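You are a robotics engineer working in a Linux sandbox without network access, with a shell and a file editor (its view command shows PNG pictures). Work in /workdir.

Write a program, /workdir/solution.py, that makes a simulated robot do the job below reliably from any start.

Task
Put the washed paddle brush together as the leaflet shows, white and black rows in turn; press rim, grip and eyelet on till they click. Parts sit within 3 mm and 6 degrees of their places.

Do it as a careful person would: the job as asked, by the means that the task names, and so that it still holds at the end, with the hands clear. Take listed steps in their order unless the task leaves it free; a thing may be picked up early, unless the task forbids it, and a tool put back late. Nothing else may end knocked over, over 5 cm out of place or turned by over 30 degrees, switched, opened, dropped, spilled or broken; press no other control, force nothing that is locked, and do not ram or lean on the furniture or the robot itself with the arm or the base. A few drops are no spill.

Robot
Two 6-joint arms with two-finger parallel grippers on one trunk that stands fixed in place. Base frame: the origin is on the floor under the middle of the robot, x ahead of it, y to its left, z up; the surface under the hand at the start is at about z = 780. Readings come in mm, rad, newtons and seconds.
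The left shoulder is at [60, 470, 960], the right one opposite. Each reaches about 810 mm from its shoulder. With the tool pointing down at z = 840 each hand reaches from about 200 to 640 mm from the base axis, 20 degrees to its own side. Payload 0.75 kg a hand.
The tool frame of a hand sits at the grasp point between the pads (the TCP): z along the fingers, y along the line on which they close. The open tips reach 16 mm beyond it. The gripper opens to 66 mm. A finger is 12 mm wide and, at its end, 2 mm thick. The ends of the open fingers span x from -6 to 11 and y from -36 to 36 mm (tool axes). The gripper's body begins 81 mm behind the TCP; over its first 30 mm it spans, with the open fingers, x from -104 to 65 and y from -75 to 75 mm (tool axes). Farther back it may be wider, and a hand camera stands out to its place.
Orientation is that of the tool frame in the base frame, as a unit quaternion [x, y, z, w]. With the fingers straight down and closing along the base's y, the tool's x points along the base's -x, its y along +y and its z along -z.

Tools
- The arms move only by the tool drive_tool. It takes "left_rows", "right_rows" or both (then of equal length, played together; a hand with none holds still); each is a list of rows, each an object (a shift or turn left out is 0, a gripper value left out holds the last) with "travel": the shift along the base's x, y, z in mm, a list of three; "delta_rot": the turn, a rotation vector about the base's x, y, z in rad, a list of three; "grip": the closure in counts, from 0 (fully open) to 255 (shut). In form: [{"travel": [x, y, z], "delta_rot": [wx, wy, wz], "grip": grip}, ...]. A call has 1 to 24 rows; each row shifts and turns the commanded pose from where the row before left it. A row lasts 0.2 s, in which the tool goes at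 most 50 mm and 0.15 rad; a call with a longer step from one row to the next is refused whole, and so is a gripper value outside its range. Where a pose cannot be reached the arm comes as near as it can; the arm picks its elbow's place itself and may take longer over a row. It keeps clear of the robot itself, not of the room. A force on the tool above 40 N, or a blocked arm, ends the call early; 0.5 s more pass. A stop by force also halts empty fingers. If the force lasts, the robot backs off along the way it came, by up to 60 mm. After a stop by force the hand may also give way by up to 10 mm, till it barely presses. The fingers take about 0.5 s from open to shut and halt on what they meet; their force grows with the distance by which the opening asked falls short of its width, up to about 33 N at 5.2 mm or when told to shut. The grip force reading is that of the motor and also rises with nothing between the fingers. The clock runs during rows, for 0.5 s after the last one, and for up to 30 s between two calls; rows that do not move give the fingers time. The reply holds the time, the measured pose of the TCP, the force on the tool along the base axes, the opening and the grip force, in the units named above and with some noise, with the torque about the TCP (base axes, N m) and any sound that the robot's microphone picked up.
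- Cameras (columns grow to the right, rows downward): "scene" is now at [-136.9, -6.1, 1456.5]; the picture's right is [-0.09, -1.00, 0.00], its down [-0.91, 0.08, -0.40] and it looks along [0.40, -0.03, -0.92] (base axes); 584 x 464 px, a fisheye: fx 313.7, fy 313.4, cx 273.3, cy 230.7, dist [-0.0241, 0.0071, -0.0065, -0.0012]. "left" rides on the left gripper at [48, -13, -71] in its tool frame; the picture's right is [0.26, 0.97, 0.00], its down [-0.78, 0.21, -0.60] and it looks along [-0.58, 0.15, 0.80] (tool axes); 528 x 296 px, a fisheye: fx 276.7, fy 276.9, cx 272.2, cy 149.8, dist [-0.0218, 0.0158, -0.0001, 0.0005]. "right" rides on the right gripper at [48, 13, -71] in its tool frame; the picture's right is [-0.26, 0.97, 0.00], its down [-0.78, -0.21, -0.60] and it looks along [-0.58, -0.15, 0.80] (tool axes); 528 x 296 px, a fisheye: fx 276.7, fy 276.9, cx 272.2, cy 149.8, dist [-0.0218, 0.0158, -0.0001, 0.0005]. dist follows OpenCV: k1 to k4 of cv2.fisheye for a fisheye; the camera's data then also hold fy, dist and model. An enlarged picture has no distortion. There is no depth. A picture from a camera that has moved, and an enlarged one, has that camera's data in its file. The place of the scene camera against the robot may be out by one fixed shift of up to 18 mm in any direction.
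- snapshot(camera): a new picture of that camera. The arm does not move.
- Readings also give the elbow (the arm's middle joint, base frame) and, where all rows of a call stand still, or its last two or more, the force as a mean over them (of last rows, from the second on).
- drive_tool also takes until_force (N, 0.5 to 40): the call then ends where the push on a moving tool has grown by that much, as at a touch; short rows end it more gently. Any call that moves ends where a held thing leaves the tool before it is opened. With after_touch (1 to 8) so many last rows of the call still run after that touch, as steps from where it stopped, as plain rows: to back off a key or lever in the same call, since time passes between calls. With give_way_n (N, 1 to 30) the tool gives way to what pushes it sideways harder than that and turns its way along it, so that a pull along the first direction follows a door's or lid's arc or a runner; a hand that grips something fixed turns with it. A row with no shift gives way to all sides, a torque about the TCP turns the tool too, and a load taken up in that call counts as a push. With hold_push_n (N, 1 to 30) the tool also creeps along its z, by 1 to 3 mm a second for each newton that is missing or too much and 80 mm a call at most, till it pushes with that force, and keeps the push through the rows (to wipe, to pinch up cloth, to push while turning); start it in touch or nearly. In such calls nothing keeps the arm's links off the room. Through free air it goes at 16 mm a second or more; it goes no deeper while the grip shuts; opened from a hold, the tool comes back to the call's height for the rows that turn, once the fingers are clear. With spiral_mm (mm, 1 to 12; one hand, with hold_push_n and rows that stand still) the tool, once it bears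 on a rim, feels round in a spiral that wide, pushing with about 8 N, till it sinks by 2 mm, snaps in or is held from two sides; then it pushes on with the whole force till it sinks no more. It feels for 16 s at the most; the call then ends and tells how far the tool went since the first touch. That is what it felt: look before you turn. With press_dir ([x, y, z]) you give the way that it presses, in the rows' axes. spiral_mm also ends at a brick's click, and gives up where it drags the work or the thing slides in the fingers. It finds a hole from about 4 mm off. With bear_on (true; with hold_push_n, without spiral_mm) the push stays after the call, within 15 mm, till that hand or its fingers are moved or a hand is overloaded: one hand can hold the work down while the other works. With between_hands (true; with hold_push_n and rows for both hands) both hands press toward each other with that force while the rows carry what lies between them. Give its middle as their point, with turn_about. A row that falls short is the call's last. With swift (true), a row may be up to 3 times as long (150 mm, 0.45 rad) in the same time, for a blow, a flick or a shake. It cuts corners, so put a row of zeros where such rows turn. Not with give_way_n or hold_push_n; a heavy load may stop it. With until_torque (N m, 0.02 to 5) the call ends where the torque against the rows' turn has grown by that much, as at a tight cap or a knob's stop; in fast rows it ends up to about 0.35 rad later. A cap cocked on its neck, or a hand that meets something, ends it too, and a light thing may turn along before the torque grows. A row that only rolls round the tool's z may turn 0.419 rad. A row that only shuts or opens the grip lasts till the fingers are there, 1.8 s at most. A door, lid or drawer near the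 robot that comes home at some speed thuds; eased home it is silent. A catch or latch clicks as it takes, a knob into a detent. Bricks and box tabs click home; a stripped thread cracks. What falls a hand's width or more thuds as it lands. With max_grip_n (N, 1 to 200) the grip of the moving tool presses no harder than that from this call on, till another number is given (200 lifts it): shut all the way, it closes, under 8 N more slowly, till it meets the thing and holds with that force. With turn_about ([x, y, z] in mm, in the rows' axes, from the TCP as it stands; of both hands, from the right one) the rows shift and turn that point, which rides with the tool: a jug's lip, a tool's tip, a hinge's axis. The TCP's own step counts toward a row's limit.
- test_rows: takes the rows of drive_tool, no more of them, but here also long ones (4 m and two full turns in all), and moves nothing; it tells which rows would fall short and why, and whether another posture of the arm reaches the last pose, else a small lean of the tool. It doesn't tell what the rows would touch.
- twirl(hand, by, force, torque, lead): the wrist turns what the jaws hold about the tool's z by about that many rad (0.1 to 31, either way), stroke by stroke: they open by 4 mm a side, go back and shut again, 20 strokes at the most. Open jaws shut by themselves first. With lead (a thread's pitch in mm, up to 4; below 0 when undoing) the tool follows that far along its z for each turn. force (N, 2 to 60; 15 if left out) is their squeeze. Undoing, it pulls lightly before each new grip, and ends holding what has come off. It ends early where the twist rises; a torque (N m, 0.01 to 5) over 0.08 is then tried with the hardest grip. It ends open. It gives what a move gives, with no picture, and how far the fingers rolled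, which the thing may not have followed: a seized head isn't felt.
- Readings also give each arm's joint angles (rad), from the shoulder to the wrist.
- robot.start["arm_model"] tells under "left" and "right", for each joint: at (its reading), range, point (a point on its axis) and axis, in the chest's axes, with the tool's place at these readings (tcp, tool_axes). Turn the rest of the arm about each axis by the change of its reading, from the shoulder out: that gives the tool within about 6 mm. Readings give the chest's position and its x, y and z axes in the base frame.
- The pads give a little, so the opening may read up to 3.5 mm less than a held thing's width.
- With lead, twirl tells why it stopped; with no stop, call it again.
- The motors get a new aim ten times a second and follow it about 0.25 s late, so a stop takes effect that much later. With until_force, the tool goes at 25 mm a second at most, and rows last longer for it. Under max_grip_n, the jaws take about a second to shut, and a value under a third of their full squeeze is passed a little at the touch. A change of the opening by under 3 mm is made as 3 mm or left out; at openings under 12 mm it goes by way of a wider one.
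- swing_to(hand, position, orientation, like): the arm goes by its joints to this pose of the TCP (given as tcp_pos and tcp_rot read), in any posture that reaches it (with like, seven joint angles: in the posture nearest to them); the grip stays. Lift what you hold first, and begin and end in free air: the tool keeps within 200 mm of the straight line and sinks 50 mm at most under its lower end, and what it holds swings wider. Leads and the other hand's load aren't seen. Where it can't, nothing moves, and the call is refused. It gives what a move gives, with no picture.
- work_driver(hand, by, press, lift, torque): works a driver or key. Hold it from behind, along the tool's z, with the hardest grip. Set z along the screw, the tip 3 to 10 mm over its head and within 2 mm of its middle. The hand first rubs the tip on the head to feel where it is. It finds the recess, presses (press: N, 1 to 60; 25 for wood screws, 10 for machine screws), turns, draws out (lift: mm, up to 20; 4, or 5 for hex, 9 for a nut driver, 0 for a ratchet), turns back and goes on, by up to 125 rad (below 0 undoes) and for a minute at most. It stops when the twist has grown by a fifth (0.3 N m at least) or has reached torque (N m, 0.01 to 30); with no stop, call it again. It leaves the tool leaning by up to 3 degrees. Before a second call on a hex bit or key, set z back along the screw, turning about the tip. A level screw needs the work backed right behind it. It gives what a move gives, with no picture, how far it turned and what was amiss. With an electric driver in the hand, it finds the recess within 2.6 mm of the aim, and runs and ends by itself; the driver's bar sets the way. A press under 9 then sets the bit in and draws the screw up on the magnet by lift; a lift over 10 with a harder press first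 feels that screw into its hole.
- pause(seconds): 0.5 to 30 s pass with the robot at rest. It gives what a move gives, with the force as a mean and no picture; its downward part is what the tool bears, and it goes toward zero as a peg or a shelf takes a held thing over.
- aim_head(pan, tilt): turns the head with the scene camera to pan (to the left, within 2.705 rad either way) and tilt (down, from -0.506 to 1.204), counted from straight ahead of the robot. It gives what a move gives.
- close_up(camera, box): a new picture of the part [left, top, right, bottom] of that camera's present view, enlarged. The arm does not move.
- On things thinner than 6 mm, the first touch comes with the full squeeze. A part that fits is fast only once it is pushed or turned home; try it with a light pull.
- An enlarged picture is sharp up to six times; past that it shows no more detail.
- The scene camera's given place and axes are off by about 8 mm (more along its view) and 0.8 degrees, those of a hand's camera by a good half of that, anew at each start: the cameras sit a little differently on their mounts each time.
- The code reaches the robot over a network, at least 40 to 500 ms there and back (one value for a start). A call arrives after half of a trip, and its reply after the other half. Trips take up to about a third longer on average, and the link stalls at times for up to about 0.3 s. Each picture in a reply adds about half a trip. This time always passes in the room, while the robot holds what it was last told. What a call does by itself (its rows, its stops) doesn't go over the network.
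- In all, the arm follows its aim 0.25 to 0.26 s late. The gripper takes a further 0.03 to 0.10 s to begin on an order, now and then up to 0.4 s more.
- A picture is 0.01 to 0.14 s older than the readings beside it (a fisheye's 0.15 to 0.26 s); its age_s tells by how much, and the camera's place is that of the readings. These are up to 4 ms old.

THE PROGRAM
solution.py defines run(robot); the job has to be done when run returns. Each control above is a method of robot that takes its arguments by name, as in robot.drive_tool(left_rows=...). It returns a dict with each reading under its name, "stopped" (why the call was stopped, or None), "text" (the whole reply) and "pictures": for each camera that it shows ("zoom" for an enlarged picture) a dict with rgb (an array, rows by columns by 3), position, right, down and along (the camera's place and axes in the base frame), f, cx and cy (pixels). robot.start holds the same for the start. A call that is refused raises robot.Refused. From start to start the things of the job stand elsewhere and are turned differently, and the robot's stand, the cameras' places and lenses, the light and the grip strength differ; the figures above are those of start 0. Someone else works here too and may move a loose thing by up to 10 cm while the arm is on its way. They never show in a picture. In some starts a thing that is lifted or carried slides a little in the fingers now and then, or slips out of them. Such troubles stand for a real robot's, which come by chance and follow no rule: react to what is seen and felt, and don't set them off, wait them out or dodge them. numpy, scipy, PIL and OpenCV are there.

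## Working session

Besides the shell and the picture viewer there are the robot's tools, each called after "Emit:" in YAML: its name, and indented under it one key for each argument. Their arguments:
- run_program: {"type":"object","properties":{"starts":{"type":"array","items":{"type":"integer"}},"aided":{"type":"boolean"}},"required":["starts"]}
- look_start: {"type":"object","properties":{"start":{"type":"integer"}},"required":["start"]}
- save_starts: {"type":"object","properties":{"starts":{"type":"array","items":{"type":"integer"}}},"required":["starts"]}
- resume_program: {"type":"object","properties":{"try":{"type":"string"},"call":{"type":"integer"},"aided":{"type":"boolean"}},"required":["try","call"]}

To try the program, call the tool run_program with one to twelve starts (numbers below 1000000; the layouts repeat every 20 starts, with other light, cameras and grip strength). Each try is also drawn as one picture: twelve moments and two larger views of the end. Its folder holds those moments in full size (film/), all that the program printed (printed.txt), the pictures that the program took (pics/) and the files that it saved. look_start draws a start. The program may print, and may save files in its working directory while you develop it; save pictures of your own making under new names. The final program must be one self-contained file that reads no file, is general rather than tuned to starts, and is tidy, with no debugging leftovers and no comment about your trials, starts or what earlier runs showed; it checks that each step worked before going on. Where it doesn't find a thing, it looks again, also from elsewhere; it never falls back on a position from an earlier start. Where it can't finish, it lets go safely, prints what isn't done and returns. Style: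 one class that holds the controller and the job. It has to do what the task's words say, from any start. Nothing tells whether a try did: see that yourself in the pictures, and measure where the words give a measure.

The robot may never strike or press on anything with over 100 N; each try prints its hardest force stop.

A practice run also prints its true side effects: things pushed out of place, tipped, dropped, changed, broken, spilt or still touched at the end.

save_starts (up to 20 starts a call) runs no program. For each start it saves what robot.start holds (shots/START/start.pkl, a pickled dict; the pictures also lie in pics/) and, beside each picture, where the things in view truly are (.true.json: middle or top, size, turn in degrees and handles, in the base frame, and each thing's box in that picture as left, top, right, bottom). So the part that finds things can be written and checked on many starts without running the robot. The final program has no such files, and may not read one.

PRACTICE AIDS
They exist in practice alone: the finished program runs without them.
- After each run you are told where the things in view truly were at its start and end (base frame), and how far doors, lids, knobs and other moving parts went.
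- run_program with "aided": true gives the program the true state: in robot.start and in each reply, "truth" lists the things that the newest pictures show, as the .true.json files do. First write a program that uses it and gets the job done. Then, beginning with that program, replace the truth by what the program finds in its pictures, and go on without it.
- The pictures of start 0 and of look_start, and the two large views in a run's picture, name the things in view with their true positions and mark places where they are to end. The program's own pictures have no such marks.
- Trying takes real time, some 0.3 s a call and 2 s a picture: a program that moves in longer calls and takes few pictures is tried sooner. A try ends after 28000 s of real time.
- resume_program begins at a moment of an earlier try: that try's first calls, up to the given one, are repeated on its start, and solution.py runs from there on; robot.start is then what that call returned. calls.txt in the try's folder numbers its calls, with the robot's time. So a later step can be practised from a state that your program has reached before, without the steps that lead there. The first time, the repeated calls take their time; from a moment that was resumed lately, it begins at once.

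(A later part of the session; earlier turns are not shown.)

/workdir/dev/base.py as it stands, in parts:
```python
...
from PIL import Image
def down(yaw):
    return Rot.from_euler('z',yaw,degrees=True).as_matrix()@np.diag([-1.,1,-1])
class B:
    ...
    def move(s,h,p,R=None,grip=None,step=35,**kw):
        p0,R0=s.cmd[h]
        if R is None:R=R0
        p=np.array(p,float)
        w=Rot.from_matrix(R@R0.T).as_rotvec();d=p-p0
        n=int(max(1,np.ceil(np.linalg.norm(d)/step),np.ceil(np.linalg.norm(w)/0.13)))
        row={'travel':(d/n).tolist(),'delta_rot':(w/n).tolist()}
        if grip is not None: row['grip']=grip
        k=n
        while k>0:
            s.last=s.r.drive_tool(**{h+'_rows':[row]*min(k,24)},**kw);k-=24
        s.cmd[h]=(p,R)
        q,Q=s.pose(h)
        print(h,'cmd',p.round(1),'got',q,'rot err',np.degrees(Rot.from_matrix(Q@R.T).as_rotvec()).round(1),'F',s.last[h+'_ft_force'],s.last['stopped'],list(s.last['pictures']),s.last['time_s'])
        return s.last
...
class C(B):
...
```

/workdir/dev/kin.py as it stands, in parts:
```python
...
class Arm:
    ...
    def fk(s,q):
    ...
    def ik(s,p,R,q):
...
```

```bash
cd /workdir; ls -la --time-style=full-iso runs/005_start*/log.pkl runs/005_start*/solution.py | awk '{print $7,$9}'; cat > dev/an1.py <<'E'
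import sys,pickle,numpy as np
sys.path.insert(0,'dev')
from kin import *
import matplotlib; 
E
python3 -c "import matplotlib; print(matplotlib.__version__)"; python3 -c "import numba" ; which gcc g++ cc; pip list 2>/dev/null | head -40; cat > dev/an1.py <<'E'
import sys,pickle,numpy as np
sys.path.insert(0,'dev')
from kin import *
np.set_printoptions(precision=1,suppress=True,linewidth=170)
n=sys.argv[1]
st=pickle.load(open(f'shots/{n}/start.pkl','rb'));log=pickle.load(open(f'runs/005_start{n}/log.pkl','rb'))
a=Arm(st,'left');qp=None
for tag,h,(p,R),r in log:
    if h!='left':continue
    qm=np.array(r['left_joint angles'])[[0,1,3,4,5,6]]
    qc=a.ik(p,R,qm)
    if qp is None: qp=qm;cp=qc
    print(f'{tag:6s}',' '.join('%6.1f'%v for v in (qc-cp)*1e3),'|',' '.join('%4.0f'%v for v in (qm-qp)*1e3),'|',' '.join('%5.1f'%v for v in (qc-qm)*1e3))
    qp=qm;cp=qc
E
python3 dev/an1.py 0
```

```text
09:57:32.177467256 runs/005_start0/log.pkl
09:55:27.743125676 runs/005_start0/solution.py
09:57:43.361957024 runs/005_start16/log.pkl
09:55:26.419366665 runs/005_start16/solution.py
09:57:20.962133781 runs/005_start3/log.pkl
09:55:31.320424375 runs/005_start3/solution.py
09:57:42.144513098 runs/005_start6/log.pkl
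09:55:26.519709918 runs/005_start6/solution.py
start     0.0    0.0    0.0    0.0    0.0    0.0 |    0    0    0    0    0    0 |   0.3  -1.3   0.4  -1.2  -0.7   1.4
go     -216.1  295.0  383.5    1.8 -692.8 -214.2 | -215  268  393    2 -683 -211 |  -0.7  25.7  -9.0  -1.4 -10.4  -1.8
pause    -0.0    0.0   -0.0    0.0    0.0   -0.0 |    0    2    0    0   -3    0 |  -0.7  23.7  -9.0  -1.4  -7.4  -1.8
pause     0.0    0.0   -0.0   -0.0    0.0   -0.0 |    0    2    1    0    0    0 |  -0.7  21.7 -10.0  -1.4  -7.4  -1.8
pause     0.0    0.0    0.0    0.0    0.0    0.0 |    0    0    0    0    0    0 |  -0.7  21.7 -10.0  -1.4  -7.4  -1.8
step0    -2.2    3.4   -5.3   -0.0    1.9   -2.2 |    0    3    0    0    0   -2 |  -3.0  22.1 -15.3  -1.4  -5.6  -2.0
step0    -2.2    3.4   -5.3   -0.0    1.9   -2.2 |   -5    7    0    0   -2   -7 |  -0.2  18.5 -20.6  -1.4  -1.7   2.7
step0    -2.2    3.4   -5.3   -0.0    1.9   -2.2 |    0    2    0    0    0    0 |  -2.4  19.9 -25.9  -1.4   0.2   0.5
step0    -2.2    3.4   -5.3   -0.0    1.9   -2.2 |   -4    4   -5    1    0   -3 |  -0.6  19.4 -26.2  -2.5   2.1   1.3
step0    -2.2    3.4   -5.3   -0.0    1.9   -2.2 |   -1    6  -10    0    0   -2 |  -1.8  16.8 -21.5  -2.5   4.0   1.1
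step0    -2.2    3.4   -5.4   -0.0    1.9   -2.2 |   -4    2   -4    0    2   -2 |   0.0  18.2 -22.9  -2.5   3.9   1.0
step0    -2.2    3.4   -5.4   -0.0    1.9   -2.2 |    0    7   -3    0    0   -1 |  -2.1  14.7 -25.3  -2.5   5.9  -0.2
step0     2.2   -3.4    5.4    0.0   -1.9    2.2 |    0    0   -2    0    0    0 |   0.0  11.2 -17.9  -2.5   3.9   2.0
step0     2.2   -3.4    5.4    0.0   -1.9    2.2 |    0    0    0    0    0    0 |   2.2   7.8 -12.5  -2.5   2.0   4.1
step0     2.2   -3.4    5.3    0.0   -1.9    2.2 |    0    0    0    0    0    0 |   4.4   4.4  -7.2  -2.5   0.1   6.3
step0     2.2   -3.4    5.3    0.0   -1.9    2.2 |    0    0    3    0    0    0 |   6.6   0.9  -4.9  -2.4  -1.8   8.5
step0     2.2   -3.4    5.3    0.0   -1.9    2.2 |    2    0    4    0   -2    1 |   6.8  -2.5  -3.6  -2.4  -1.7   9.7
step0     2.2   -3.4    5.3    0.0   -1.9    2.2 |    3   -2    7    0   -3    4 |   6.0  -3.9  -5.3  -2.4  -0.6   8.0
step0     2.2   -3.4    5.3    0.0   -1.9    2.2 |    2    0    5    0   -2    3 |   6.3  -7.3  -5.0  -2.4  -0.4   7.2
step0     2.3   -3.4    5.2    0.0   -1.8    2.3 |    2    0    5    0   -2    0 |   6.5 -10.6  -4.8  -2.4  -0.3   9.5
step0     2.3   -3.4    5.2    0.0   -1.8    2.3 |    3   -5    7    0   -2    4 |   5.8  -9.0  -6.6  -2.4  -0.1   7.7
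step0     2.3   -3.4    5.2    0.0   -1.8    2.3 |    2   -3    4    0    0    2 |   6.1  -9.4  -5.4  -2.4  -1.9   8.0
step1    -3.0   -2.6    3.9   -0.0   -1.4   -3.0 |    0    0    0    0    0    0 |   3.1 -12.0  -1.5  -2.4  -3.3   5.0
step1    -3.0   -2.5    3.9   -0.0   -1.4   -3.0 |    0   -2    5    0   -1    0 |   0.0 -12.5  -2.6  -2.4  -3.6   1.9
step1    -3.0   -2.5    3.9   -0.0   -1.3   -3.0 |   -2   -2    2    0    0   -2 |  -1.0 -13.0  -0.7  -2.4  -5.0   0.9
step1    -3.1   -2.5    3.9   -0.0   -1.3   -3.1 |   -3   -3    5    0   -4   -2 |  -1.1 -12.5  -1.9  -2.4  -2.3  -0.2
step1    -3.1   -2.5    3.8   -0.0   -1.3   -3.1 |   -4   -4    7    0   -2   -7 |  -0.1 -11.0  -5.0  -2.4  -1.6   3.8
step1    -3.1   -2.5    3.8   -0.0   -1.3   -3.1 |   -5   -3    4    0   -1   -3 |   1.8 -10.5  -5.2  -2.4  -1.9   3.7
step1    -3.1   -2.5    3.8   -0.0   -1.3   -3.1 |    0   -2    3    0   -2   -2 |  -1.3 -11.0  -4.5  -2.4  -1.2   2.6
step1     3.1    2.5   -3.8    0.0    1.3    3.1 |    0   -2    0    0    0    0 |   1.8  -6.5  -8.2  -2.4   0.1   5.7
step1     3.1    2.5   -3.8    0.0    1.3    3.1 |    0    0    0    0    0    0 |   4.9  -4.0 -12.0  -2.4   1.4   8.8
step1     3.1    2.5   -3.8    0.0    1.3    3.1 |    2    0    2    0    0    5 |   5.9  -1.5 -17.9  -2.4   2.7   6.8
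step1     3.1    2.5   -3.9    0.0    1.3    3.1 |    2    0   -2    0    0    2 |   7.0   1.0 -19.7  -2.4   4.0   7.9
step1     3.0    2.5   -3.9    0.0    1.3    3.0 |    5    0    0    0    0    5 |   5.0   3.5 -23.6  -2.4   5.4   5.9
step1     3.0    2.5   -3.9    0.0    1.4    3.0 |    5    0   -2    0    0    4 |   3.1   6.0 -25.5  -2.4   6.7   5.0
step1     3.0    2.6   -3.9    0.0    1.4    3.0 |    0    0   -3    0    0    1 |   6.1   8.6 -26.4  -2.4   8.1   7.0
step1     3.0    2.6   -3.9    0.0    1.4    3.0 |    5    0   -5    0    3    4 |   4.1  11.2 -25.4  -2.4   6.4   6.0
step1     3.0    2.6   -4.0    0.0    1.4    3.0 |    2    0   -2    0    2    3 |   5.1  13.7 -27.3  -2.4   5.8   6.0
step1     3.0    2.6   -4.0    0.0    1.4    3.0 |    0    0   -7    0    2    0 |   8.1  16.3 -24.3  -2.4   5.2   9.0
step2    -0.0   -2.5   -2.0   -0.0    4.5    0.0 |    2    0    0    0    3    0 |   6.1  13.9 -26.3  -2.4   6.7   9.0
step2     0.0   -2.5   -2.0   -0.0    4.5    0.0 |    1    0   -5    0    6    2 |   5.1  11.4 -23.3  -2.4   5.1   7.0
step2    -0.0   -2.4   -2.0   -0.0    4.5    0.0 |    0    0   -2    0    3    0 |   5.1   9.0 -23.3  -2.4   6.6   7.0
step2     0.0   -2.4   -2.0   -0.0    4.5    0.0 |    2    0   -4    0    5    2 |   3.1   6.5 -21.4  -2.4   6.1   5.0
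step2    -0.0   -2.4   -2.1   -0.0    4.5    0.0 |    0    0   -3    0    7    0 |   3.1   4.1 -20.4  -2.4   3.5   5.0
step2    -0.0   -2.4   -2.1   -0.0    4.5    0.0 |    0    0    0    0    6    0 |   3.1   1.8 -22.5  -2.4   2.0   5.0
step2    -0.0   -2.4   -2.1   -0.0    4.5    0.0 |    0    0   -4    0    5    0 |   3.1  -0.6 -20.6  -2.4   1.5   5.0
step2     0.0    2.4    2.1    0.0   -4.5   -0.0 |    0   -1   -1    0    0    0 |   3.1   2.8 -17.5  -2.4  -3.0   5.0
step2     0.0    2.4    2.1    0.0   -4.5   -0.0 |    0    0    0    0   -5    0 |   3.1   5.1 -15.4  -2.4  -2.5   5.0
step2     0.0    2.4    2.1    0.0   -4.5   -0.0 |    0    0    0    0   -7    0 |   3.1   7.5 -13.4  -2.4   0.1   5.0
step2     0.0    2.4    2.0    0.0   -4.5   -0.0 |    0    0    0    0   -6    0 |   3.1  10.0 -11.3  -2.4   1.6   5.0
step2     0.0    2.4    2.0    0.0   -4.5   -0.0 |    0    1    1    0   -5    0 |   3.1  11.4 -10.3  -2.4   2.1   5.0
step2     0.0    2.5    2.0    0.0   -4.5   -0.0 |    0    0    0    0   -3    0 |   3.1  13.9  -8.3  -2.4   0.7   5.0
step2     0.0    2.5    2.0    0.0   -4.5   -0.0 |    0    6    0    0   -6    0 |   3.1  10.3  -6.3  -2.4   2.2   5.0
step2    -0.0    2.5    1.9    0.0   -4.4   -0.0 |    0    1    0    0   -3    0 |   3.1  11.8  -4.4  -2.4   0.8   5.0
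step2    -0.0    2.5    1.9    0.0   -4.4   -0.0 |    0    2    2    0   -2    0 |   3.1  12.3  -4.4  -2.4  -1.6   5.0
step2     0.0    2.5    1.9    0.0   -4.4   -0.0 |    0    0    5    0   -8    0 |   3.1  14.9  -7.5  -2.4   1.9   5.0
yaw      -0.0    0.0   -0.0    0.0   -0.0    8.7 |    0    0    7    2   -6    5 |   3.1  14.9 -14.5  -4.4   7.9   8.7
yaw      -0.0    0.0   -0.0    0.0   -0.0    8.7 |    0    0    0    2    0    5 |   3.1  14.9 -14.5  -6.4   7.9  12.4
yaw      -0.0    0.0   -0.0    0.0   -0.0    8.7 |    2    2    0   -5    2   18 |   1.1  12.9 -14.5  -1.4   5.9   3.1
yaw      -0.0    0.0   -0.0    0.0   -0.0    8.7 |    0    0    0    3    0    1 |   1.1  12.9 -14.5  -4.4   5.9  10.8
yaw      -0.0    0.0   -0.0    0.0   -0.0    8.7 |    0    0    0    2    0   11 |   1.1  12.9 -14.5  -6.4   5.9   8.6
yaw       0.0   -0.0    0.0   -0.0    0.0   -8.7 |    0    0    0    2    0   -2 |   1.1  12.9 -14.5  -8.4   5.9   1.8
yaw       0.0   -0.0    0.0   -0.0    0.0   -8.7 |    0    0    0   -4    2   -5 |   1.1  12.9 -14.5  -4.4   3.9  -1.9
yaw       0.0   -0.0    0.0   -0.0    0.0   -8.7 |   -2    0    0    2    0  -14 |   3.1  12.9 -14.5  -6.4   3.9   3.4
yaw       0.0   -0.0    0.0   -0.0    0.0   -8.7 |    0    0    0   -2   -5   -5 |   3.1  12.9 -14.5  -4.4   8.9  -0.3
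yaw       0.0   -0.0    0.0   -0.0    0.0   -8.7 |    0    0    0    0    1  -13 |   3.1  12.9 -14.5  -4.4   7.9   4.0
yaw       0.0   -0.0    0.0   -0.0    0.0   -8.7 |   -2    0    0    2    0  -10 |   5.1  12.9 -14.5  -6.4   7.9   5.2
yaw       0.0   -0.0    0.0   -0.0    0.0   -8.7 |    0    0    0    2    0   -9 |   5.1  12.9 -14.5  -8.4   7.9   5.5
yaw       0.0   -0.0    0.0   -0.0    0.0   -8.7 |    0    0    0   -4    2   -5 |   5.1  12.9 -14.5  -4.4   5.9   1.8
rand     -7.3   25.1  -47.9  -22.4   83.2   11.6 |   -1   19  -35  -21   77    7 |  -1.2  19.0 -27.5  -5.8  12.1   6.4
rand     -0.5  -51.0   76.5   34.2  -92.0  -21.3 |   -2  -23   56   26  -80  -16 |   0.3  -9.0  -7.0   2.4   0.1   1.1
rand      9.5   14.4    4.7   11.8  -26.4   36.4 |    9   -1    4   11  -25   37 |   0.8   6.4  -6.3   3.3  -1.2   0.5
rand      0.9   28.5  -59.0    1.3   92.1  -50.4 |    0   20  -44    7   84  -47 |   1.7  14.9 -21.3  -2.4   6.9  -2.9
rand     65.3  -24.5   43.0  -33.1  -49.1  113.3 |   63   -3   32  -28  -44  101 |   4.0  -6.6 -10.2  -7.5   1.7   9.4
rand   -115.1   52.0  -72.9  104.7  -19.3 -187.3 | -107   31  -69   96  -15 -169 |  -4.1  14.4 -14.2   1.2  -2.6  -8.8
rand     93.5  -54.7   67.1 -131.3  -29.4  216.1 |   86  -28   56 -117  -34  199 |   3.4 -12.3  -3.1 -13.2   2.0   8.3
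rand    -32.6   22.6  -27.8   39.3   43.5  -60.6 |  -25   -1   -8   26   39  -49 |  -4.2  11.3 -22.9   0.1   6.5  -3.3
rand    -31.1    6.4  -22.2  -13.9   60.3  -24.4 |  -35    3  -25   -8   59  -26 |  -0.2  14.7 -20.1  -5.8   7.8  -1.7
rand     39.1  -21.6   15.6  -28.6  -74.9   46.5 |   35    0    2  -23  -66   35 |   3.8  -6.9  -6.5 -11.4  -1.1   9.7
rand    -12.0   32.7    7.5    4.0   31.9   -7.7 |   -7    9    9   -5   19    1 |  -1.2  16.8  -8.0  -2.5  11.8   1.0
rand    -43.5    5.8   12.0   77.4  -18.1  -90.8 |  -45   14    5   73   -2  -89 |   0.4   8.6  -1.1   1.9  -4.3  -0.8
rand     21.8  -82.2   67.4  -20.0  -52.3   79.4 |   19  -61   70   -7  -56   67 |   3.2 -12.6  -3.7 -11.1  -0.6  11.6
rand     38.5   10.1  -30.6  -67.5   -0.6   63.6 |   40    0  -11  -75   -8   73 |   1.7  -2.4 -23.3  -3.6   6.8   2.1Traceback (most recent call last):
  File "<string>", line 1, in <module>
    import matplotlib; print(matplotlib.__version__)
    ^^^^^^^^^^^^^^^^^
ModuleNotFoundError: No module named 'matplotlib'
Traceback (most recent call last):
  File "<string>", line 1, in <module>
    import numba
ModuleNotFoundError: No module named 'numba'
which: no gcc in (/usr/local/sbin:/usr/local/bin:/usr/sbin:/usr/bin:/sbin:/bin)
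which: no g++ in (/usr/local/sbin:/usr/local/bin:/usr/sbin:/usr/bin:/sbin:/bin)
which: no cc in (/usr/local/sbin:/usr/local/bin:/usr/sbin:/usr/bin:/sbin:/bin)
```

```bash
cd /workdir; sed -i "s/^        print(h,'cmd'/        if VERB: print(h,'cmd'/; s/^def down(yaw):/VERB=False\ndef down(yaw):/" dev/base.py; cat dev/base.py dev/kin.py > solution.py; cat >> solution.py <<'E'
def run(robot):
    b=C(robot); log=[]
    h='left'; a=Arm(robot.start,h)
    rack=[t for t in robot.start['truth'] if t['name']=='drying rack'][0]
    P=np.array(rack['centre'])+[0,-30,8]
    R=down(0)
    t=P+[-5,0,55]
    b.move(h,t+[0,0,60],R);b.move(h,t,R)
    b.last=robot.pause(seconds=2)
    q=a.ik(*b.cmd[h],np.array(b.last['left_joint angles'])[[0,1,3,4,5,6]])
    def rec(tag):
        z=robot.close_up(camera=h,box=[222,30,322,130])['pictures']['zoom']
        z['rgb']=cv2.cvtColor(z['rgb'],cv2.COLOR_RGB2GRAY)
        log.append((tag,q.copy(),z,{k:v for k,v in b.last.items() if k not in('pictures','arm_model')}))
    rec(-1)
    for j,st,n in((0,1.5,8),(1,3.5,9),(2,3.5,9),(3,2.5,7),(4,2.5,7),(5,4,5)):
        for sgn,m in((1,n//2+2),(-1,n+4),(1,n//2+2)):
            for i in range(m):
                q[j]+=sgn*st*1e-3
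                p,R,_,_=a.fk(q);b.move(h,p,R)
                b.last=robot.pause(seconds=0.5)
                rec(j)
    pickle.dump((P,log),open('log.pkl','wb'))
E
```

```text
(no output)
```

Emit:
run_program:
  starts: [1,3]
  aided: true

```text
start 1: the program ran to its end; ended at 311 s after 403 calls; force stops 0; side effects: none; picture: runs/006_start1/film.png
truly, at the start (base frame, mm): paddle brush body middle [552.0, -144.0, 785.0], turned -89.0 degrees; pin row middle [441.0, 166.0, 803.0], turned -92.0 degrees; bristle row middle [437.0, 58.0, 802.0], turned -92.0 degrees; pin row middle [440.0, 139.0, 803.0], turned -92.0 degrees; bristle row middle [437.0, 31.0, 802.0], turned -92.0 degrees; pin row middle [439.0, 112.0, 803.0], turned -92.0 degrees; bristle row middle [436.0, 4.0, 802.0], turned -92.0 degrees; pin row middle [438.0, 85.0, 803.0], turned -92.0 degrees; slotted cushion middle [445.0, -242.0, 785.0], turned 2.0 degrees; brush rim middle [518.0, -380.0, 793.0], turned -93.0 degrees; handle grip middle [611.0, -127.0, 786.0], turned -39.0 degrees; hanging eyelet middle [447.0, -111.0, 788.0], turned -29.0 degrees; drying rack middle [438.0, 85.0, 788.0], turned -92.0 degrees; brush parts board middle [530.0, -381.0, 787.0], turned -93.0 degrees
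truly, at the end (base frame, mm): paddle brush body middle [552.0, -144.0, 785.0], turned -89.0 degrees; pin row middle [441.0, 166.0, 803.0], turned -92.0 degrees; bristle row middle [437.0, 58.0, 802.0], turned -92.0 degrees; pin row middle [440.0, 139.0, 803.0], turned -92.0 degrees; bristle row middle [437.0, 31.0, 802.0], turned -92.0 degrees; pin row middle [439.0, 112.0, 803.0], turned -92.0 degrees; bristle row middle [436.0, 4.0, 802.0], turned -92.0 degrees; pin row middle [438.0, 85.0, 803.0], turned -92.0 degrees; slotted cushion middle [445.0, -242.0, 785.0], turned 2.0 degrees; brush rim middle [518.0, -380.0, 793.0], turned -93.0 degrees; handle grip middle [611.0, -127.0, 786.0], turned -39.0 degrees; hanging eyelet middle [447.0, -111.0, 788.0], turned -29.0 degrees; drying rack middle [438.0, 85.0, 788.0], turned -92.0 degrees; sideboard top drawer middle [542.0, 252.0, 640.0], slid to 0.0 (shut 0.0, open 400.0); hairbrush middle [724.0, 140.0, 796.0], turned 1.0 degrees; brush parts board middle [530.0, -381.0, 787.0], turned -93.0 degrees
truly, parts that move: sideboard top drawer slides from 0 (shut) to 400 (open) mm: 0 at the start, 0 to 0 on the way, 0 at the end

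start 3: the program ran to its end; ended at 288 s after 403 calls; force stops 0; side effects: none; picture: runs/006_start3/film.png
truly, at the start (base frame, mm): paddle brush body middle [405.0, 46.0, 785.0], turned -103.0 degrees; pin row middle [335.0, 377.0, 803.0], turned -91.0 degrees; bristle row middle [332.0, 269.0, 802.0], turned -91.0 degrees; pin row middle [334.0, 350.0, 803.0], turned -91.0 degrees; bristle row middle [331.0, 242.0, 802.0], turned -91.0 degrees; pin row middle [333.0, 323.0, 803.0], turned -91.0 degrees; bristle row middle [331.0, 215.0, 802.0], turned -91.0 degrees; pin row middle [333.0, 296.0, 803.0], turned -91.0 degrees; slotted cushion middle [307.0, -20.0, 785.0], turned 73.0 degrees; brush rim middle [368.0, -185.0, 793.0], turned -90.0 degrees; handle grip middle [228.0, -252.0, 786.0], turned -34.0 degrees; hanging eyelet middle [283.0, -113.0, 796.0], turned -145.0 degrees; drying rack middle [333.0, 296.0, 788.0], turned -91.0 degrees; hairbrush middle [574.0, 340.0, 796.0], turned 1.0 degrees; hair clump middle [646.0, 342.0, 814.0]; hairbrush middle [563.0, 486.0, 796.0], turned 9.0 degrees
truly, at the end (base frame, mm): paddle brush body middle [405.0, 46.0, 785.0], turned -103.0 degrees; pin row middle [335.0, 377.0, 803.0], turned -91.0 degrees; bristle row middle [332.0, 269.0, 802.0], turned -91.0 degrees; pin row middle [334.0, 350.0, 803.0], turned -91.0 degrees; bristle row middle [331.0, 242.0, 802.0], turned -91.0 degrees; pin row middle [333.0, 323.0, 803.0], turned -91.0 degrees; bristle row middle [331.0, 215.0, 802.0], turned -91.0 degrees; pin row middle [333.0, 296.0, 803.0], turned -91.0 degrees; slotted cushion middle [307.0, -20.0, 785.0], turned 73.0 degrees; brush rim middle [368.0, -185.0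, 793.0], turned -90.0 degrees; handle grip middle [228.0, -252.0, 786.0], turned -34.0 degrees; hanging eyelet middle [283.0, -113.0, 796.0], turned -145.0 degrees; drying rack middle [333.0, 296.0, 788.0], turned -91.0 degrees; hairbrush middle [574.0, 340.0, 796.0], turned 1.0 degrees; hair clump middle [646.0, 342.0, 814.0]; brush parts board middle [380.0, -185.0, 787.0], turned -90.0 degrees
```

```bash
cd /workdir; cat > dev/an2.py <<'E'
import sys,pickle,numpy as np,cv2
sys.path.insert(0,'dev')
from kin import *
n=sys.argv[1]
st=pickle.load(open(f'shots/{n}/start.pkl','rb'));P,log=pickle.load(open(f'runs/006_start{n}/log.pkl','rb'))
a=Arm(st,'left')
def shift(A,B):
    A=cv2.GaussianBlur(A,(0,0),1);B=cv2.GaussianBlur(B,(0,0),1)
    p=cv2.goodFeaturesToTrack(A,200,0.03,8)
    q,s,e=cv2.calcOpticalFlowPyrLK(A,B,p,None,winSize=(25,25),maxLevel=3)
    M,inl=cv2.estimateAffinePartial2D(p[s>0],q[s>0],ransacReprojThreshold=1.0)
    return M@[264,264,1]-264, np.arctan2(M[1,0],M[0,0])
def ray(z,u):return z['right']*(u[0]-z['cx'])/z['f']+z['down']*(u[1]-z['cy'])/z['f']+z['along']
def hit(z,u):
    d=ray(z,u);return z['position']+d*(797-z['position'][2])/d[2]
out={}
for (t0,q0,z0,r0),(t1,q1,z1,r1) in zip(log,log[1:]):
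    s,rot=shift(z0['rgb'],z1['rgb'])
    true=hit(z0,np.array([264,264])-s)-hit(z0,[264,264])
    read=hit(z1,[264,264])-hit(z0,[264,264])
    dq=(np.array(r1['left_joint angles'])-r0['left_joint angles'])[[0,1,3,4,5,6]]*1e3
    out.setdefault(t1,[]).append(((q1-q0)[t1]*1e3,dq,true[:2],read[:2]))
for j,L in out.items():
    print('joint',j)
    Rd=np.array([l[3] for l in L]);u=np.linalg.svd(Rd)[2][0];u*=np.sign(sum(l[0]*(l[3]@u) for l in L));v=np.array([-u[1],u[0]])
    print(' cmd ',' '.join('%5.1f'%l[0] for l in L))
    print(' dq  ',' '.join('%5.0f'%l[1][j] for l in L))
    print(' oth ',' '.join('%5.0f'%(np.abs(l[1]).sum()-abs(l[1][j])) for l in L))
    print(' read',' '.join('%5.2f'%(l[3]@u) for l in L))
    print(' true',' '.join('%5.2f'%(l[2]@u) for l in L))
    print(' cum ',' '.join('%5.2f'%x for x in np.cumsum([(l[2]-l[3])@u for l in L])))
    print(' side',' '.join('%5.2f'%(l[2]@v) for l in L))
E
python3 dev/an2.py 1
```

```text
joint 0
 cmd    1.5   1.5   1.5   1.5   1.5   1.5  -1.5  -1.5  -1.5  -1.5  -1.5  -1.5  -1.5  -1.5  -1.5  -1.5  -1.5  -1.5   1.5   1.5   1.5   1.5   1.5   1.5
 dq       0     0     2     1     2     0     0     0     0     0    -2     0    -1    -4     0    -2     0    -3     0     0     0     0     3     0
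 oth      6     0     2     2    22     1     0     2     4    11     2     6     0     2     0     2     2     0     2     2     1     3     0     0
 read  0.48  0.28  1.76  0.81  1.30  0.71  0.29  0.17  0.11  0.40 -0.61 -0.65 -0.90 -1.29 -0.08 -1.39 -0.12 -1.44 -0.04 -0.04  0.08  0.09  1.69  0.08
 true  0.35  0.32  1.78  0.81  1.61  0.67  0.14  0.14  0.09  0.56 -0.77 -0.70 -0.62 -1.35 -0.08 -1.45 -0.13 -1.56 -0.08 -0.01  0.07  0.11  1.64  0.11
 cum  -0.13 -0.09 -0.06 -0.06  0.24  0.20  0.04  0.02 -0.00  0.16  0.01 -0.04  0.24  0.19  0.18  0.13  0.11 -0.01 -0.05 -0.02 -0.04 -0.02 -0.06 -0.04
 side -0.37 -0.29 -0.21 -0.04 -0.05 -0.16 -0.16 -0.16 -0.21 -0.87 -0.19 -0.25 -0.27 -0.18  0.01 -0.00  0.09  0.06  0.08  0.06  0.02  0.01  0.09  0.01
joint 1
 cmd    3.5   3.5   3.5   3.5   3.5   3.5  -3.5  -3.5  -3.5  -3.5  -3.5  -3.5  -3.5  -3.5  -3.5  -3.5  -3.5  -3.5  -3.5   3.5   3.5   3.5   3.5   3.5   3.5
 dq       2     0     4     1     5     2     2     0     0     0     0    -2     0    -2     0    -1     0    -7    -2     0    -2     0     0     0     0
 oth     21    17     6     0     4     2    11     3     1     5     2     0     3    17    14     6     2    12    10     3     7     8     0     2     4
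 read  1.02  0.04  1.50  0.08  1.75 -0.19  1.08 -0.25 -0.07 -0.92  0.19  0.17 -0.69 -1.69 -0.54 -0.22 -0.14 -0.55 -0.37 -0.90 -0.85  0.54 -0.19  0.70 -0.49
 true  1.01  0.04  1.40  0.12  1.83 -0.21  1.05 -0.21 -0.01 -0.87  0.25 -0.11 -0.42 -1.85 -0.60  0.10 -0.28 -0.66 -0.18 -1.00 -0.84  0.33 -0.08  0.64 -0.48
 cum  -0.01 -0.01 -0.11 -0.07  0.01 -0.01 -0.04 -0.00  0.06  0.11  0.17 -0.10  0.17  0.01 -0.05  0.28  0.14  0.03  0.23  0.13  0.14 -0.07  0.04 -0.01 -0.00
 side  0.05  0.90  0.10  0.12  0.50  0.35 -0.23  0.16 -0.01  0.47 -0.14 -0.08 -0.04 -0.59 -0.31  1.12 -0.12 -0.42 -0.45  0.20  0.26 -0.88 -0.00 -0.24  0.26
joint 2
 cmd    3.5   3.5   3.5   3.5   3.5   3.5  -3.5  -3.5  -3.5  -3.5  -3.5  -3.5  -3.5  -3.5  -3.5  -3.5  -3.5  -3.5  -3.5   3.5   3.5   3.5   3.5   3.5   3.5
 dq       4     3     2     3     0     6     1   -12    -3     0     1    -8   -11    -3    -6    -7     2     0    -2     6     0     5     7     5    -5
 oth      7     6     1     8     7     2     0     9     0     0    12     8     6     2     0     0     4     0     7     5     6     0     5     2    16
 read  1.16  1.90  1.02  1.73  0.41  1.51  0.09 -2.07 -1.29 -0.24 -1.74 -1.66 -2.23 -1.31 -1.76 -2.87 -0.29 -0.01 -0.57  0.14  1.20  1.43  1.33  1.89  1.68
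 true  1.09  2.02  1.22  1.83  0.34  1.74  0.05 -2.08 -1.31 -0.29 -1.77 -1.56 -2.58 -1.31 -1.79 -2.89 -0.32 -0.09 -0.66  0.46  0.90  1.53  1.52  1.82  1.79
 cum  -0.07  0.05  0.25  0.35  0.28  0.50  0.46  0.45  0.43  0.38  0.35  0.44  0.10  0.11  0.08  0.05  0.03 -0.05 -0.13  0.19 -0.11 -0.01  0.18  0.11  0.22
 side  1.29 -1.07  0.08  1.07 -1.08  0.29 -0.00 -0.66 -0.12 -0.03  0.80 -0.67 -0.46 -0.05 -0.11 -0.08  0.24  0.01  1.43  0.39 -1.13  0.16  0.46  0.24 -1.02
joint 3
 cmd    2.5   2.5   2.5   2.5   2.5  -2.5  -2.5  -2.5  -2.5  -2.5  -2.5  -2.5  -2.5  -2.5  -2.5  -2.5   2.5   2.5   2.5   2.5   2.5
 dq       0     0     6     0     0     0     0     0     0     0    -9     0     0     0   -10     0     0     0     0    10     0
 oth      0     2    14     2     0     0     4     0     2     0     2     2     2     0     1     0     2     2     4     3     0
 read  0.03  0.18  1.69  0.06  0.13  0.10  0.00  0.02 -0.04 -0.06 -2.67 -0.03  0.05 -0.17 -2.32 -0.03  0.06 -0.04  0.17  2.55 -0.03
 true  0.03  0.12  1.80  0.12  0.11  0.12  0.03  0.02 -0.05 -0.06 -2.50 -0.02 -0.02 -0.08 -2.39  0.01  0.01  0.01  0.08  2.59 -0.02
 cum   0.00 -0.07  0.05  0.12  0.10  0.12  0.15  0.15  0.14  0.14  0.32  0.33  0.26  0.36  0.29  0.33  0.28  0.34  0.25  0.29  0.30
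 side  0.04 -0.02  0.31 -0.23 -0.08 -0.04 -0.04 -0.03 -0.01 -0.01  0.07  0.08  0.06  0.08  0.10  0.04  0.02  0.05  0.04 -0.00  0.08
joint 4
 cmd    2.5   2.5   2.5   2.5   2.5  -2.5  -2.5  -2.5  -2.5  -2.5  -2.5  -2.5  -2.5  -2.5  -2.5  -2.5   2.5   2.5   2.5   2.5   2.5
 dq       0     0     2     0     0     2     0     5     2   -11     0     5    -1     0   -21     0     0     1     0     0    21
 oth      4     0     3     0     2     2     0     5     2     2     0     7     0     0    12     2     0     2     0     0    14
 read  1.38  0.13  1.15  0.18  0.12  0.99 -0.16 -0.89 -0.30 -1.88 -0.08 -1.83  0.00 -0.15 -0.13  0.08  0.05  0.27 -0.05  0.04  0.44
 true  1.25  0.14  1.45  0.14  0.18  0.70 -0.17 -0.95 -0.35 -1.95 -0.17 -1.72 -0.04 -0.21  0.01  0.08  0.06  0.29 -0.08 -0.03  0.68
 cum  -0.13 -0.12  0.18  0.14  0.20 -0.10 -0.11 -0.17 -0.22 -0.29 -0.37 -0.26 -0.30 -0.37 -0.22 -0.22 -0.21 -0.18 -0.21 -0.28 -0.04
 side  0.13 -0.03  0.17 -0.05 -0.06 -0.14 -0.04 -0.47 -0.03  0.53 -0.02 -0.49  0.03  0.00  1.62  0.01  0.01 -0.13 -0.05 -0.03 -1.42
joint 5
 cmd    4.0   4.0   4.0   4.0  -4.0  -4.0  -4.0  -4.0  -4.0  -4.0  -4.0  -4.0  -4.0   4.0   4.0   4.0   4.0
 dq       0     5     1     6     0     0    -7    -7     0    -5     0    -7    -7     0     5     0     7
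 oth      2     0     0     0     0     0     1     0     2     0     0     0     2     0     0     0     0
 read  0.04 -0.11 -0.01  0.24 -0.01  0.04 -0.22  0.00  0.00  0.29 -0.06 -0.20  0.10  0.00 -0.06  0.00 -0.06
 true  0.05 -0.02  0.01 -0.01 -0.01  0.00  0.03  0.02  0.01  0.02 -0.00  0.05  0.03  0.00 -0.02 -0.01 -0.02
 cum   0.01  0.10  0.11 -0.15 -0.14 -0.17  0.08  0.10  0.11 -0.16 -0.10  0.15  0.08  0.08  0.12  0.11  0.15
 side  0.04  0.05  0.05  0.04  0.05  0.04  0.05  0.05  0.04  0.05  0.04  0.05  0.06  0.04  0.04  0.04  0.03
```

```bash
cd /workdir; cat > dev/an3.py <<'E'
import sys,pickle,numpy as np,cv2
sys.path.insert(0,'dev')
from kin import *
np.set_printoptions(precision=2,suppress=True,linewidth=170)
for n in '0','3','6','16':
    st=pickle.load(open(f'shots/{n}/start.pkl','rb'));log=pickle.load(open(f'runs/005_start{n}/log.pkl','rb'))
    a=Arm(st,'left');E=[];T=[]
    for tag,h,(p,R),r in log:
        if h!='left':continue
        qm=np.array(r['left_joint angles'])[[0,1,3,4,5,6]]
        qc=a.ik(p,R,qm);J=a.fk(qm)[2]
        E.append(qc-qm);T.append(J[:3].T@r['left_ft_force']/1e3+J[3:].T@r['left_moment'])
    E=np.array(E);T=np.array(T)
    print(n,[np.polyfit(T[:,j],E[:,j],1).round(4).tolist() for j in range(6)],T.std(0))
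n='1'
st=pickle.load(open(f'shots/{n}/start.pkl','rb'));P,log=pickle.load(open(f'runs/006_start{n}/log.pkl','rb'))
a=Arm(st,'left');q0=None
for t,q,z,r in log[70:116]:
    qm=np.array(r['left_joint angles'])[[0,1,3,4,5,6]];J=a.fk(qm)[2]
    T=J[:3].T@r['left_ft_force']/1e3+J[3:].T@r['left_moment']
    if q0 is None:q0=q
    print(t,' '.join('%5.1f'%v for v in (q-q0)[t:t+1]*1e3),'|',' '.join('%4.0f'%v for v in (qm-q0)*1e3),'|',' '.join('%5.2f'%v for v in -T))
print(r['text'])
E
python3 dev/an3.py
```

```text
0 [[-0.0004, 0.0023], [-0.0054, 0.0067], [-0.0067, -0.0138], [-0.0006, -0.0031], [0.0035, 0.0021], [-0.041, 0.0039]] [0.2  0.42 1.05 0.09 0.57 0.02]
3 [[-0.0025, -0.0017], [-0.0016, 0.0028], [-0.0054, -0.0093], [-0.0032, 0.0055], [0.0041, 0.0031], [0.0065, -0.0043]] [0.24 0.45 1.15 0.1  0.61 0.03]
6 [[-0.0024, -0.0008], [-0.0077, 0.0061], [-0.0051, -0.0116], [-0.002, 0.0052], [0.003, 0.004], [-0.0514, -0.0034]] [0.2  0.41 0.93 0.1  0.53 0.02]
16 [[-0.0016, 0.0006], [-0.0083, 0.0041], [-0.0061, -0.0107], [-0.0029, 0.0002], [0.0049, 0.0027], [-0.0085, -0.0008]] [0.23 0.41 0.95 0.1  0.53 0.03]
2   0.0 |   -1  -10   27    2  -17    2 | -0.50  0.74  1.00 -0.24  0.58 -0.01
2   3.5 |   -1  -10   32    2  -17    2 |  0.05  0.72  1.33 -0.07  0.85 -0.02
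2   7.0 |   -1  -10   39    2  -22    2 | -0.34  0.10  0.27 -0.10  0.24 -0.03
2  10.5 |   -1  -10   44    2  -24    2 | -0.02  0.97  1.62 -0.05  1.02 -0.01
2  14.0 |   -1  -10   39    2   -8    2 | -0.17 -0.63 -0.97 -0.02 -0.63 -0.00
3   2.5 |   -1  -10   39    2   -8    2 | -0.02  0.51  0.25 -0.01 -0.08 -0.01
3   5.0 |   -1  -10   39    2  -10    2 | -0.16  1.03  0.53 -0.01 -0.06  0.01
3   7.5 |   -1  -10   44    8  -19    2 | -0.58  0.60  1.12 -0.18  0.70 -0.00
3  10.0 |   -1  -10   46    8  -19    2 | -0.15  0.15  0.85 -0.01  0.67 -0.00
3  12.5 |   -1  -10   46    8  -19    2 |  0.22  0.27  0.29  0.12  0.12  0.04
3  10.0 |   -1  -10   46    8  -19    2 |  0.38  0.46  0.61  0.12  0.35 -0.01
3   7.5 |   -1  -10   48    8  -21    2 |  0.15 -0.15  0.02  0.09  0.07  0.02
3   5.0 |   -1  -10   48    8  -21    2 |  0.11 -0.26  0.29  0.07  0.38 -0.00
3   2.5 |   -1  -10   48    8  -21    0 |  0.03  0.49  0.63  0.04  0.32 -0.01
3  -0.0 |   -1  -10   48    8  -21    0 |  0.01 -0.06  0.06  0.01  0.09  0.00
3  -2.5 |   -1  -10   48   -1  -21    2 | -0.40 -0.54 -0.62 -0.14 -0.26 -0.01
3  -5.0 |   -1  -10   48   -1  -19    2 |  0.20  0.06 -0.37  0.09 -0.34  0.01
3  -7.5 |   -1  -10   46   -1  -19    2 |  0.02  0.19 -0.04 -0.03 -0.06 -0.01
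3 -10.0 |   -1  -10   46   -1  -19    2 | -0.48 -0.19 -0.41 -0.15 -0.27 -0.00
3 -12.5 |   -1  -10   46  -11  -19    3 | -0.49 -0.56 -0.41 -0.21 -0.11 -0.00
3 -15.0 |   -1  -10   46  -11  -19    3 |  0.02 -0.01 -0.03 -0.01 -0.02 -0.02
3 -12.5 |   -1  -10   46  -11  -19    5 |  0.50  0.14  0.19  0.10  0.13 -0.05
3 -10.0 |   -1  -10   46  -11  -19    3 |  0.20  0.22 -0.29  0.10 -0.39  0.02
3  -7.5 |   -1  -10   44  -11  -19    5 | -0.08 -0.02 -0.29 -0.03 -0.26  0.04
3  -5.0 |   -1  -10   44   -1  -19    2 | -0.76  0.06 -0.28 -0.22 -0.26  0.00
3  -2.5 |   -1  -10   44   -1  -19    2 | -0.27 -0.17 -0.40 -0.09 -0.26 -0.02
4   2.5 |   -1  -10   48   -1  -19    2 |  0.08  0.30  0.44  0.06  0.26  0.04
4   5.0 |   -1  -10   48   -1  -19    2 |  0.09  0.19  0.43  0.04  0.32  0.03
4   7.5 |   -1  -10   51   -1  -17    2 | -0.17 -0.11 -0.24 -0.06 -0.10  0.02
4  10.0 |   -1  -10   51   -1  -17    2 |  0.10  0.61  0.95  0.07  0.64  0.02
4  12.5 |   -1  -10   53   -1  -17    2 | -0.16 -0.05  0.49 -0.07  0.50  0.00
4  10.0 |   -1  -12   53   -1  -15    2 |  0.14 -0.47 -0.79  0.06 -0.45  0.01
4   7.5 |   -1  -12   53   -1  -15    2 | -0.03 -0.77 -0.76  0.01 -0.27  0.01
4   5.0 |   -1  -12   48   -1  -10    2 |  0.08 -0.41 -1.29  0.01 -0.96 -0.00
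4   2.5 |   -1  -12   46   -1   -8    2 | -0.39 -1.00 -1.56 -0.12 -0.92 -0.00
4   0.0 |   -1  -10   46   -1  -19    2 | -0.32 -0.68 -1.08 -0.11 -0.63  0.01
4  -2.5 |   -1  -10   46   -1  -19    2 | -0.10 -0.68 -0.78  0.01 -0.33  0.03
4  -5.0 |   -1  -10   39   -1  -14    2 | -0.02  0.03  0.08 -0.01  0.02  0.00
4  -7.5 |   -1  -10   39   -1  -15    2 | -0.18 -0.01 -0.14 -0.05 -0.17  0.01
4 -10.0 |   -1  -10   39   -1  -15    2 | -0.12 -0.72 -1.34 -0.06 -0.92 -0.02
4 -12.5 |   -1  -10   51   -1  -36    2 | -0.18  0.28  0.71 -0.05  0.48 -0.01
4 -15.0 |   -1  -10   53   -1  -36    2 | -0.10  0.43  0.90 -0.04  0.61  0.00
4 -12.5 |   -1  -10   53   -1  -36    2 |  0.16  0.10  0.53  0.05  0.42 -0.01
4 -10.0 |   -1  -10   53    1  -35    2 | -0.38 -0.33 -0.55 -0.11 -0.29  0.00
4  -7.5 |   -1  -10   53    1  -35    2 | -0.05 -0.57 -0.19 -0.00  0.17 -0.02
4  -5.0 |   -1  -10   53    1  -35    2 |  0.20 -0.05 -0.01  0.04  0.05 -0.01
time_s: 269.3
left_tcp_pos: [432.9, 56.0, 848.9]
left_tcp_rot: [-0.002, 1.0, -0.005, 0.005]
left_ft_force: [0.2, 0.3, -0.2]
left_mean force: [-0.1, 0.06, -0.1]
left_moment: [-0.07, -0.03, 0.01]
left_finger_gap: 66.0
left_grasp_force: 0.1
left_joint angles: [0.838, 0.836, 0.0, 0.967, 0.002, 1.326, 0.84]
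left_elbow: [236.0, 275.0, 1117.1]
right_tcp_pos: [354.0, -220.1, 1055.3]
right_tcp_rot: [-0.002, 1.0, -0.003, -0.007]
right_ft_force: [0.3, -0.6, -0.6]
right_mean force: [0.16, -0.08, -0.04]
right_moment: [0.01, -0.03, 0.01]
right_finger_gap: 66.0
right_grasp_force: 0.0
right_joint angles: [0.702, 0.099, 0.0, 1.464, 0.005, 1.593, 0.696]
right_elbow: [128.0, -412.8, 1253.0]
chest position: [0.1, -0.0, 960.1]
chest axes: [[1.0, 0.0, 0.0], [0.0, 1.0, 0.0], [0.0, 0.0, 1.0]]
head pan, tilt: [-0.082, 0.674]
```

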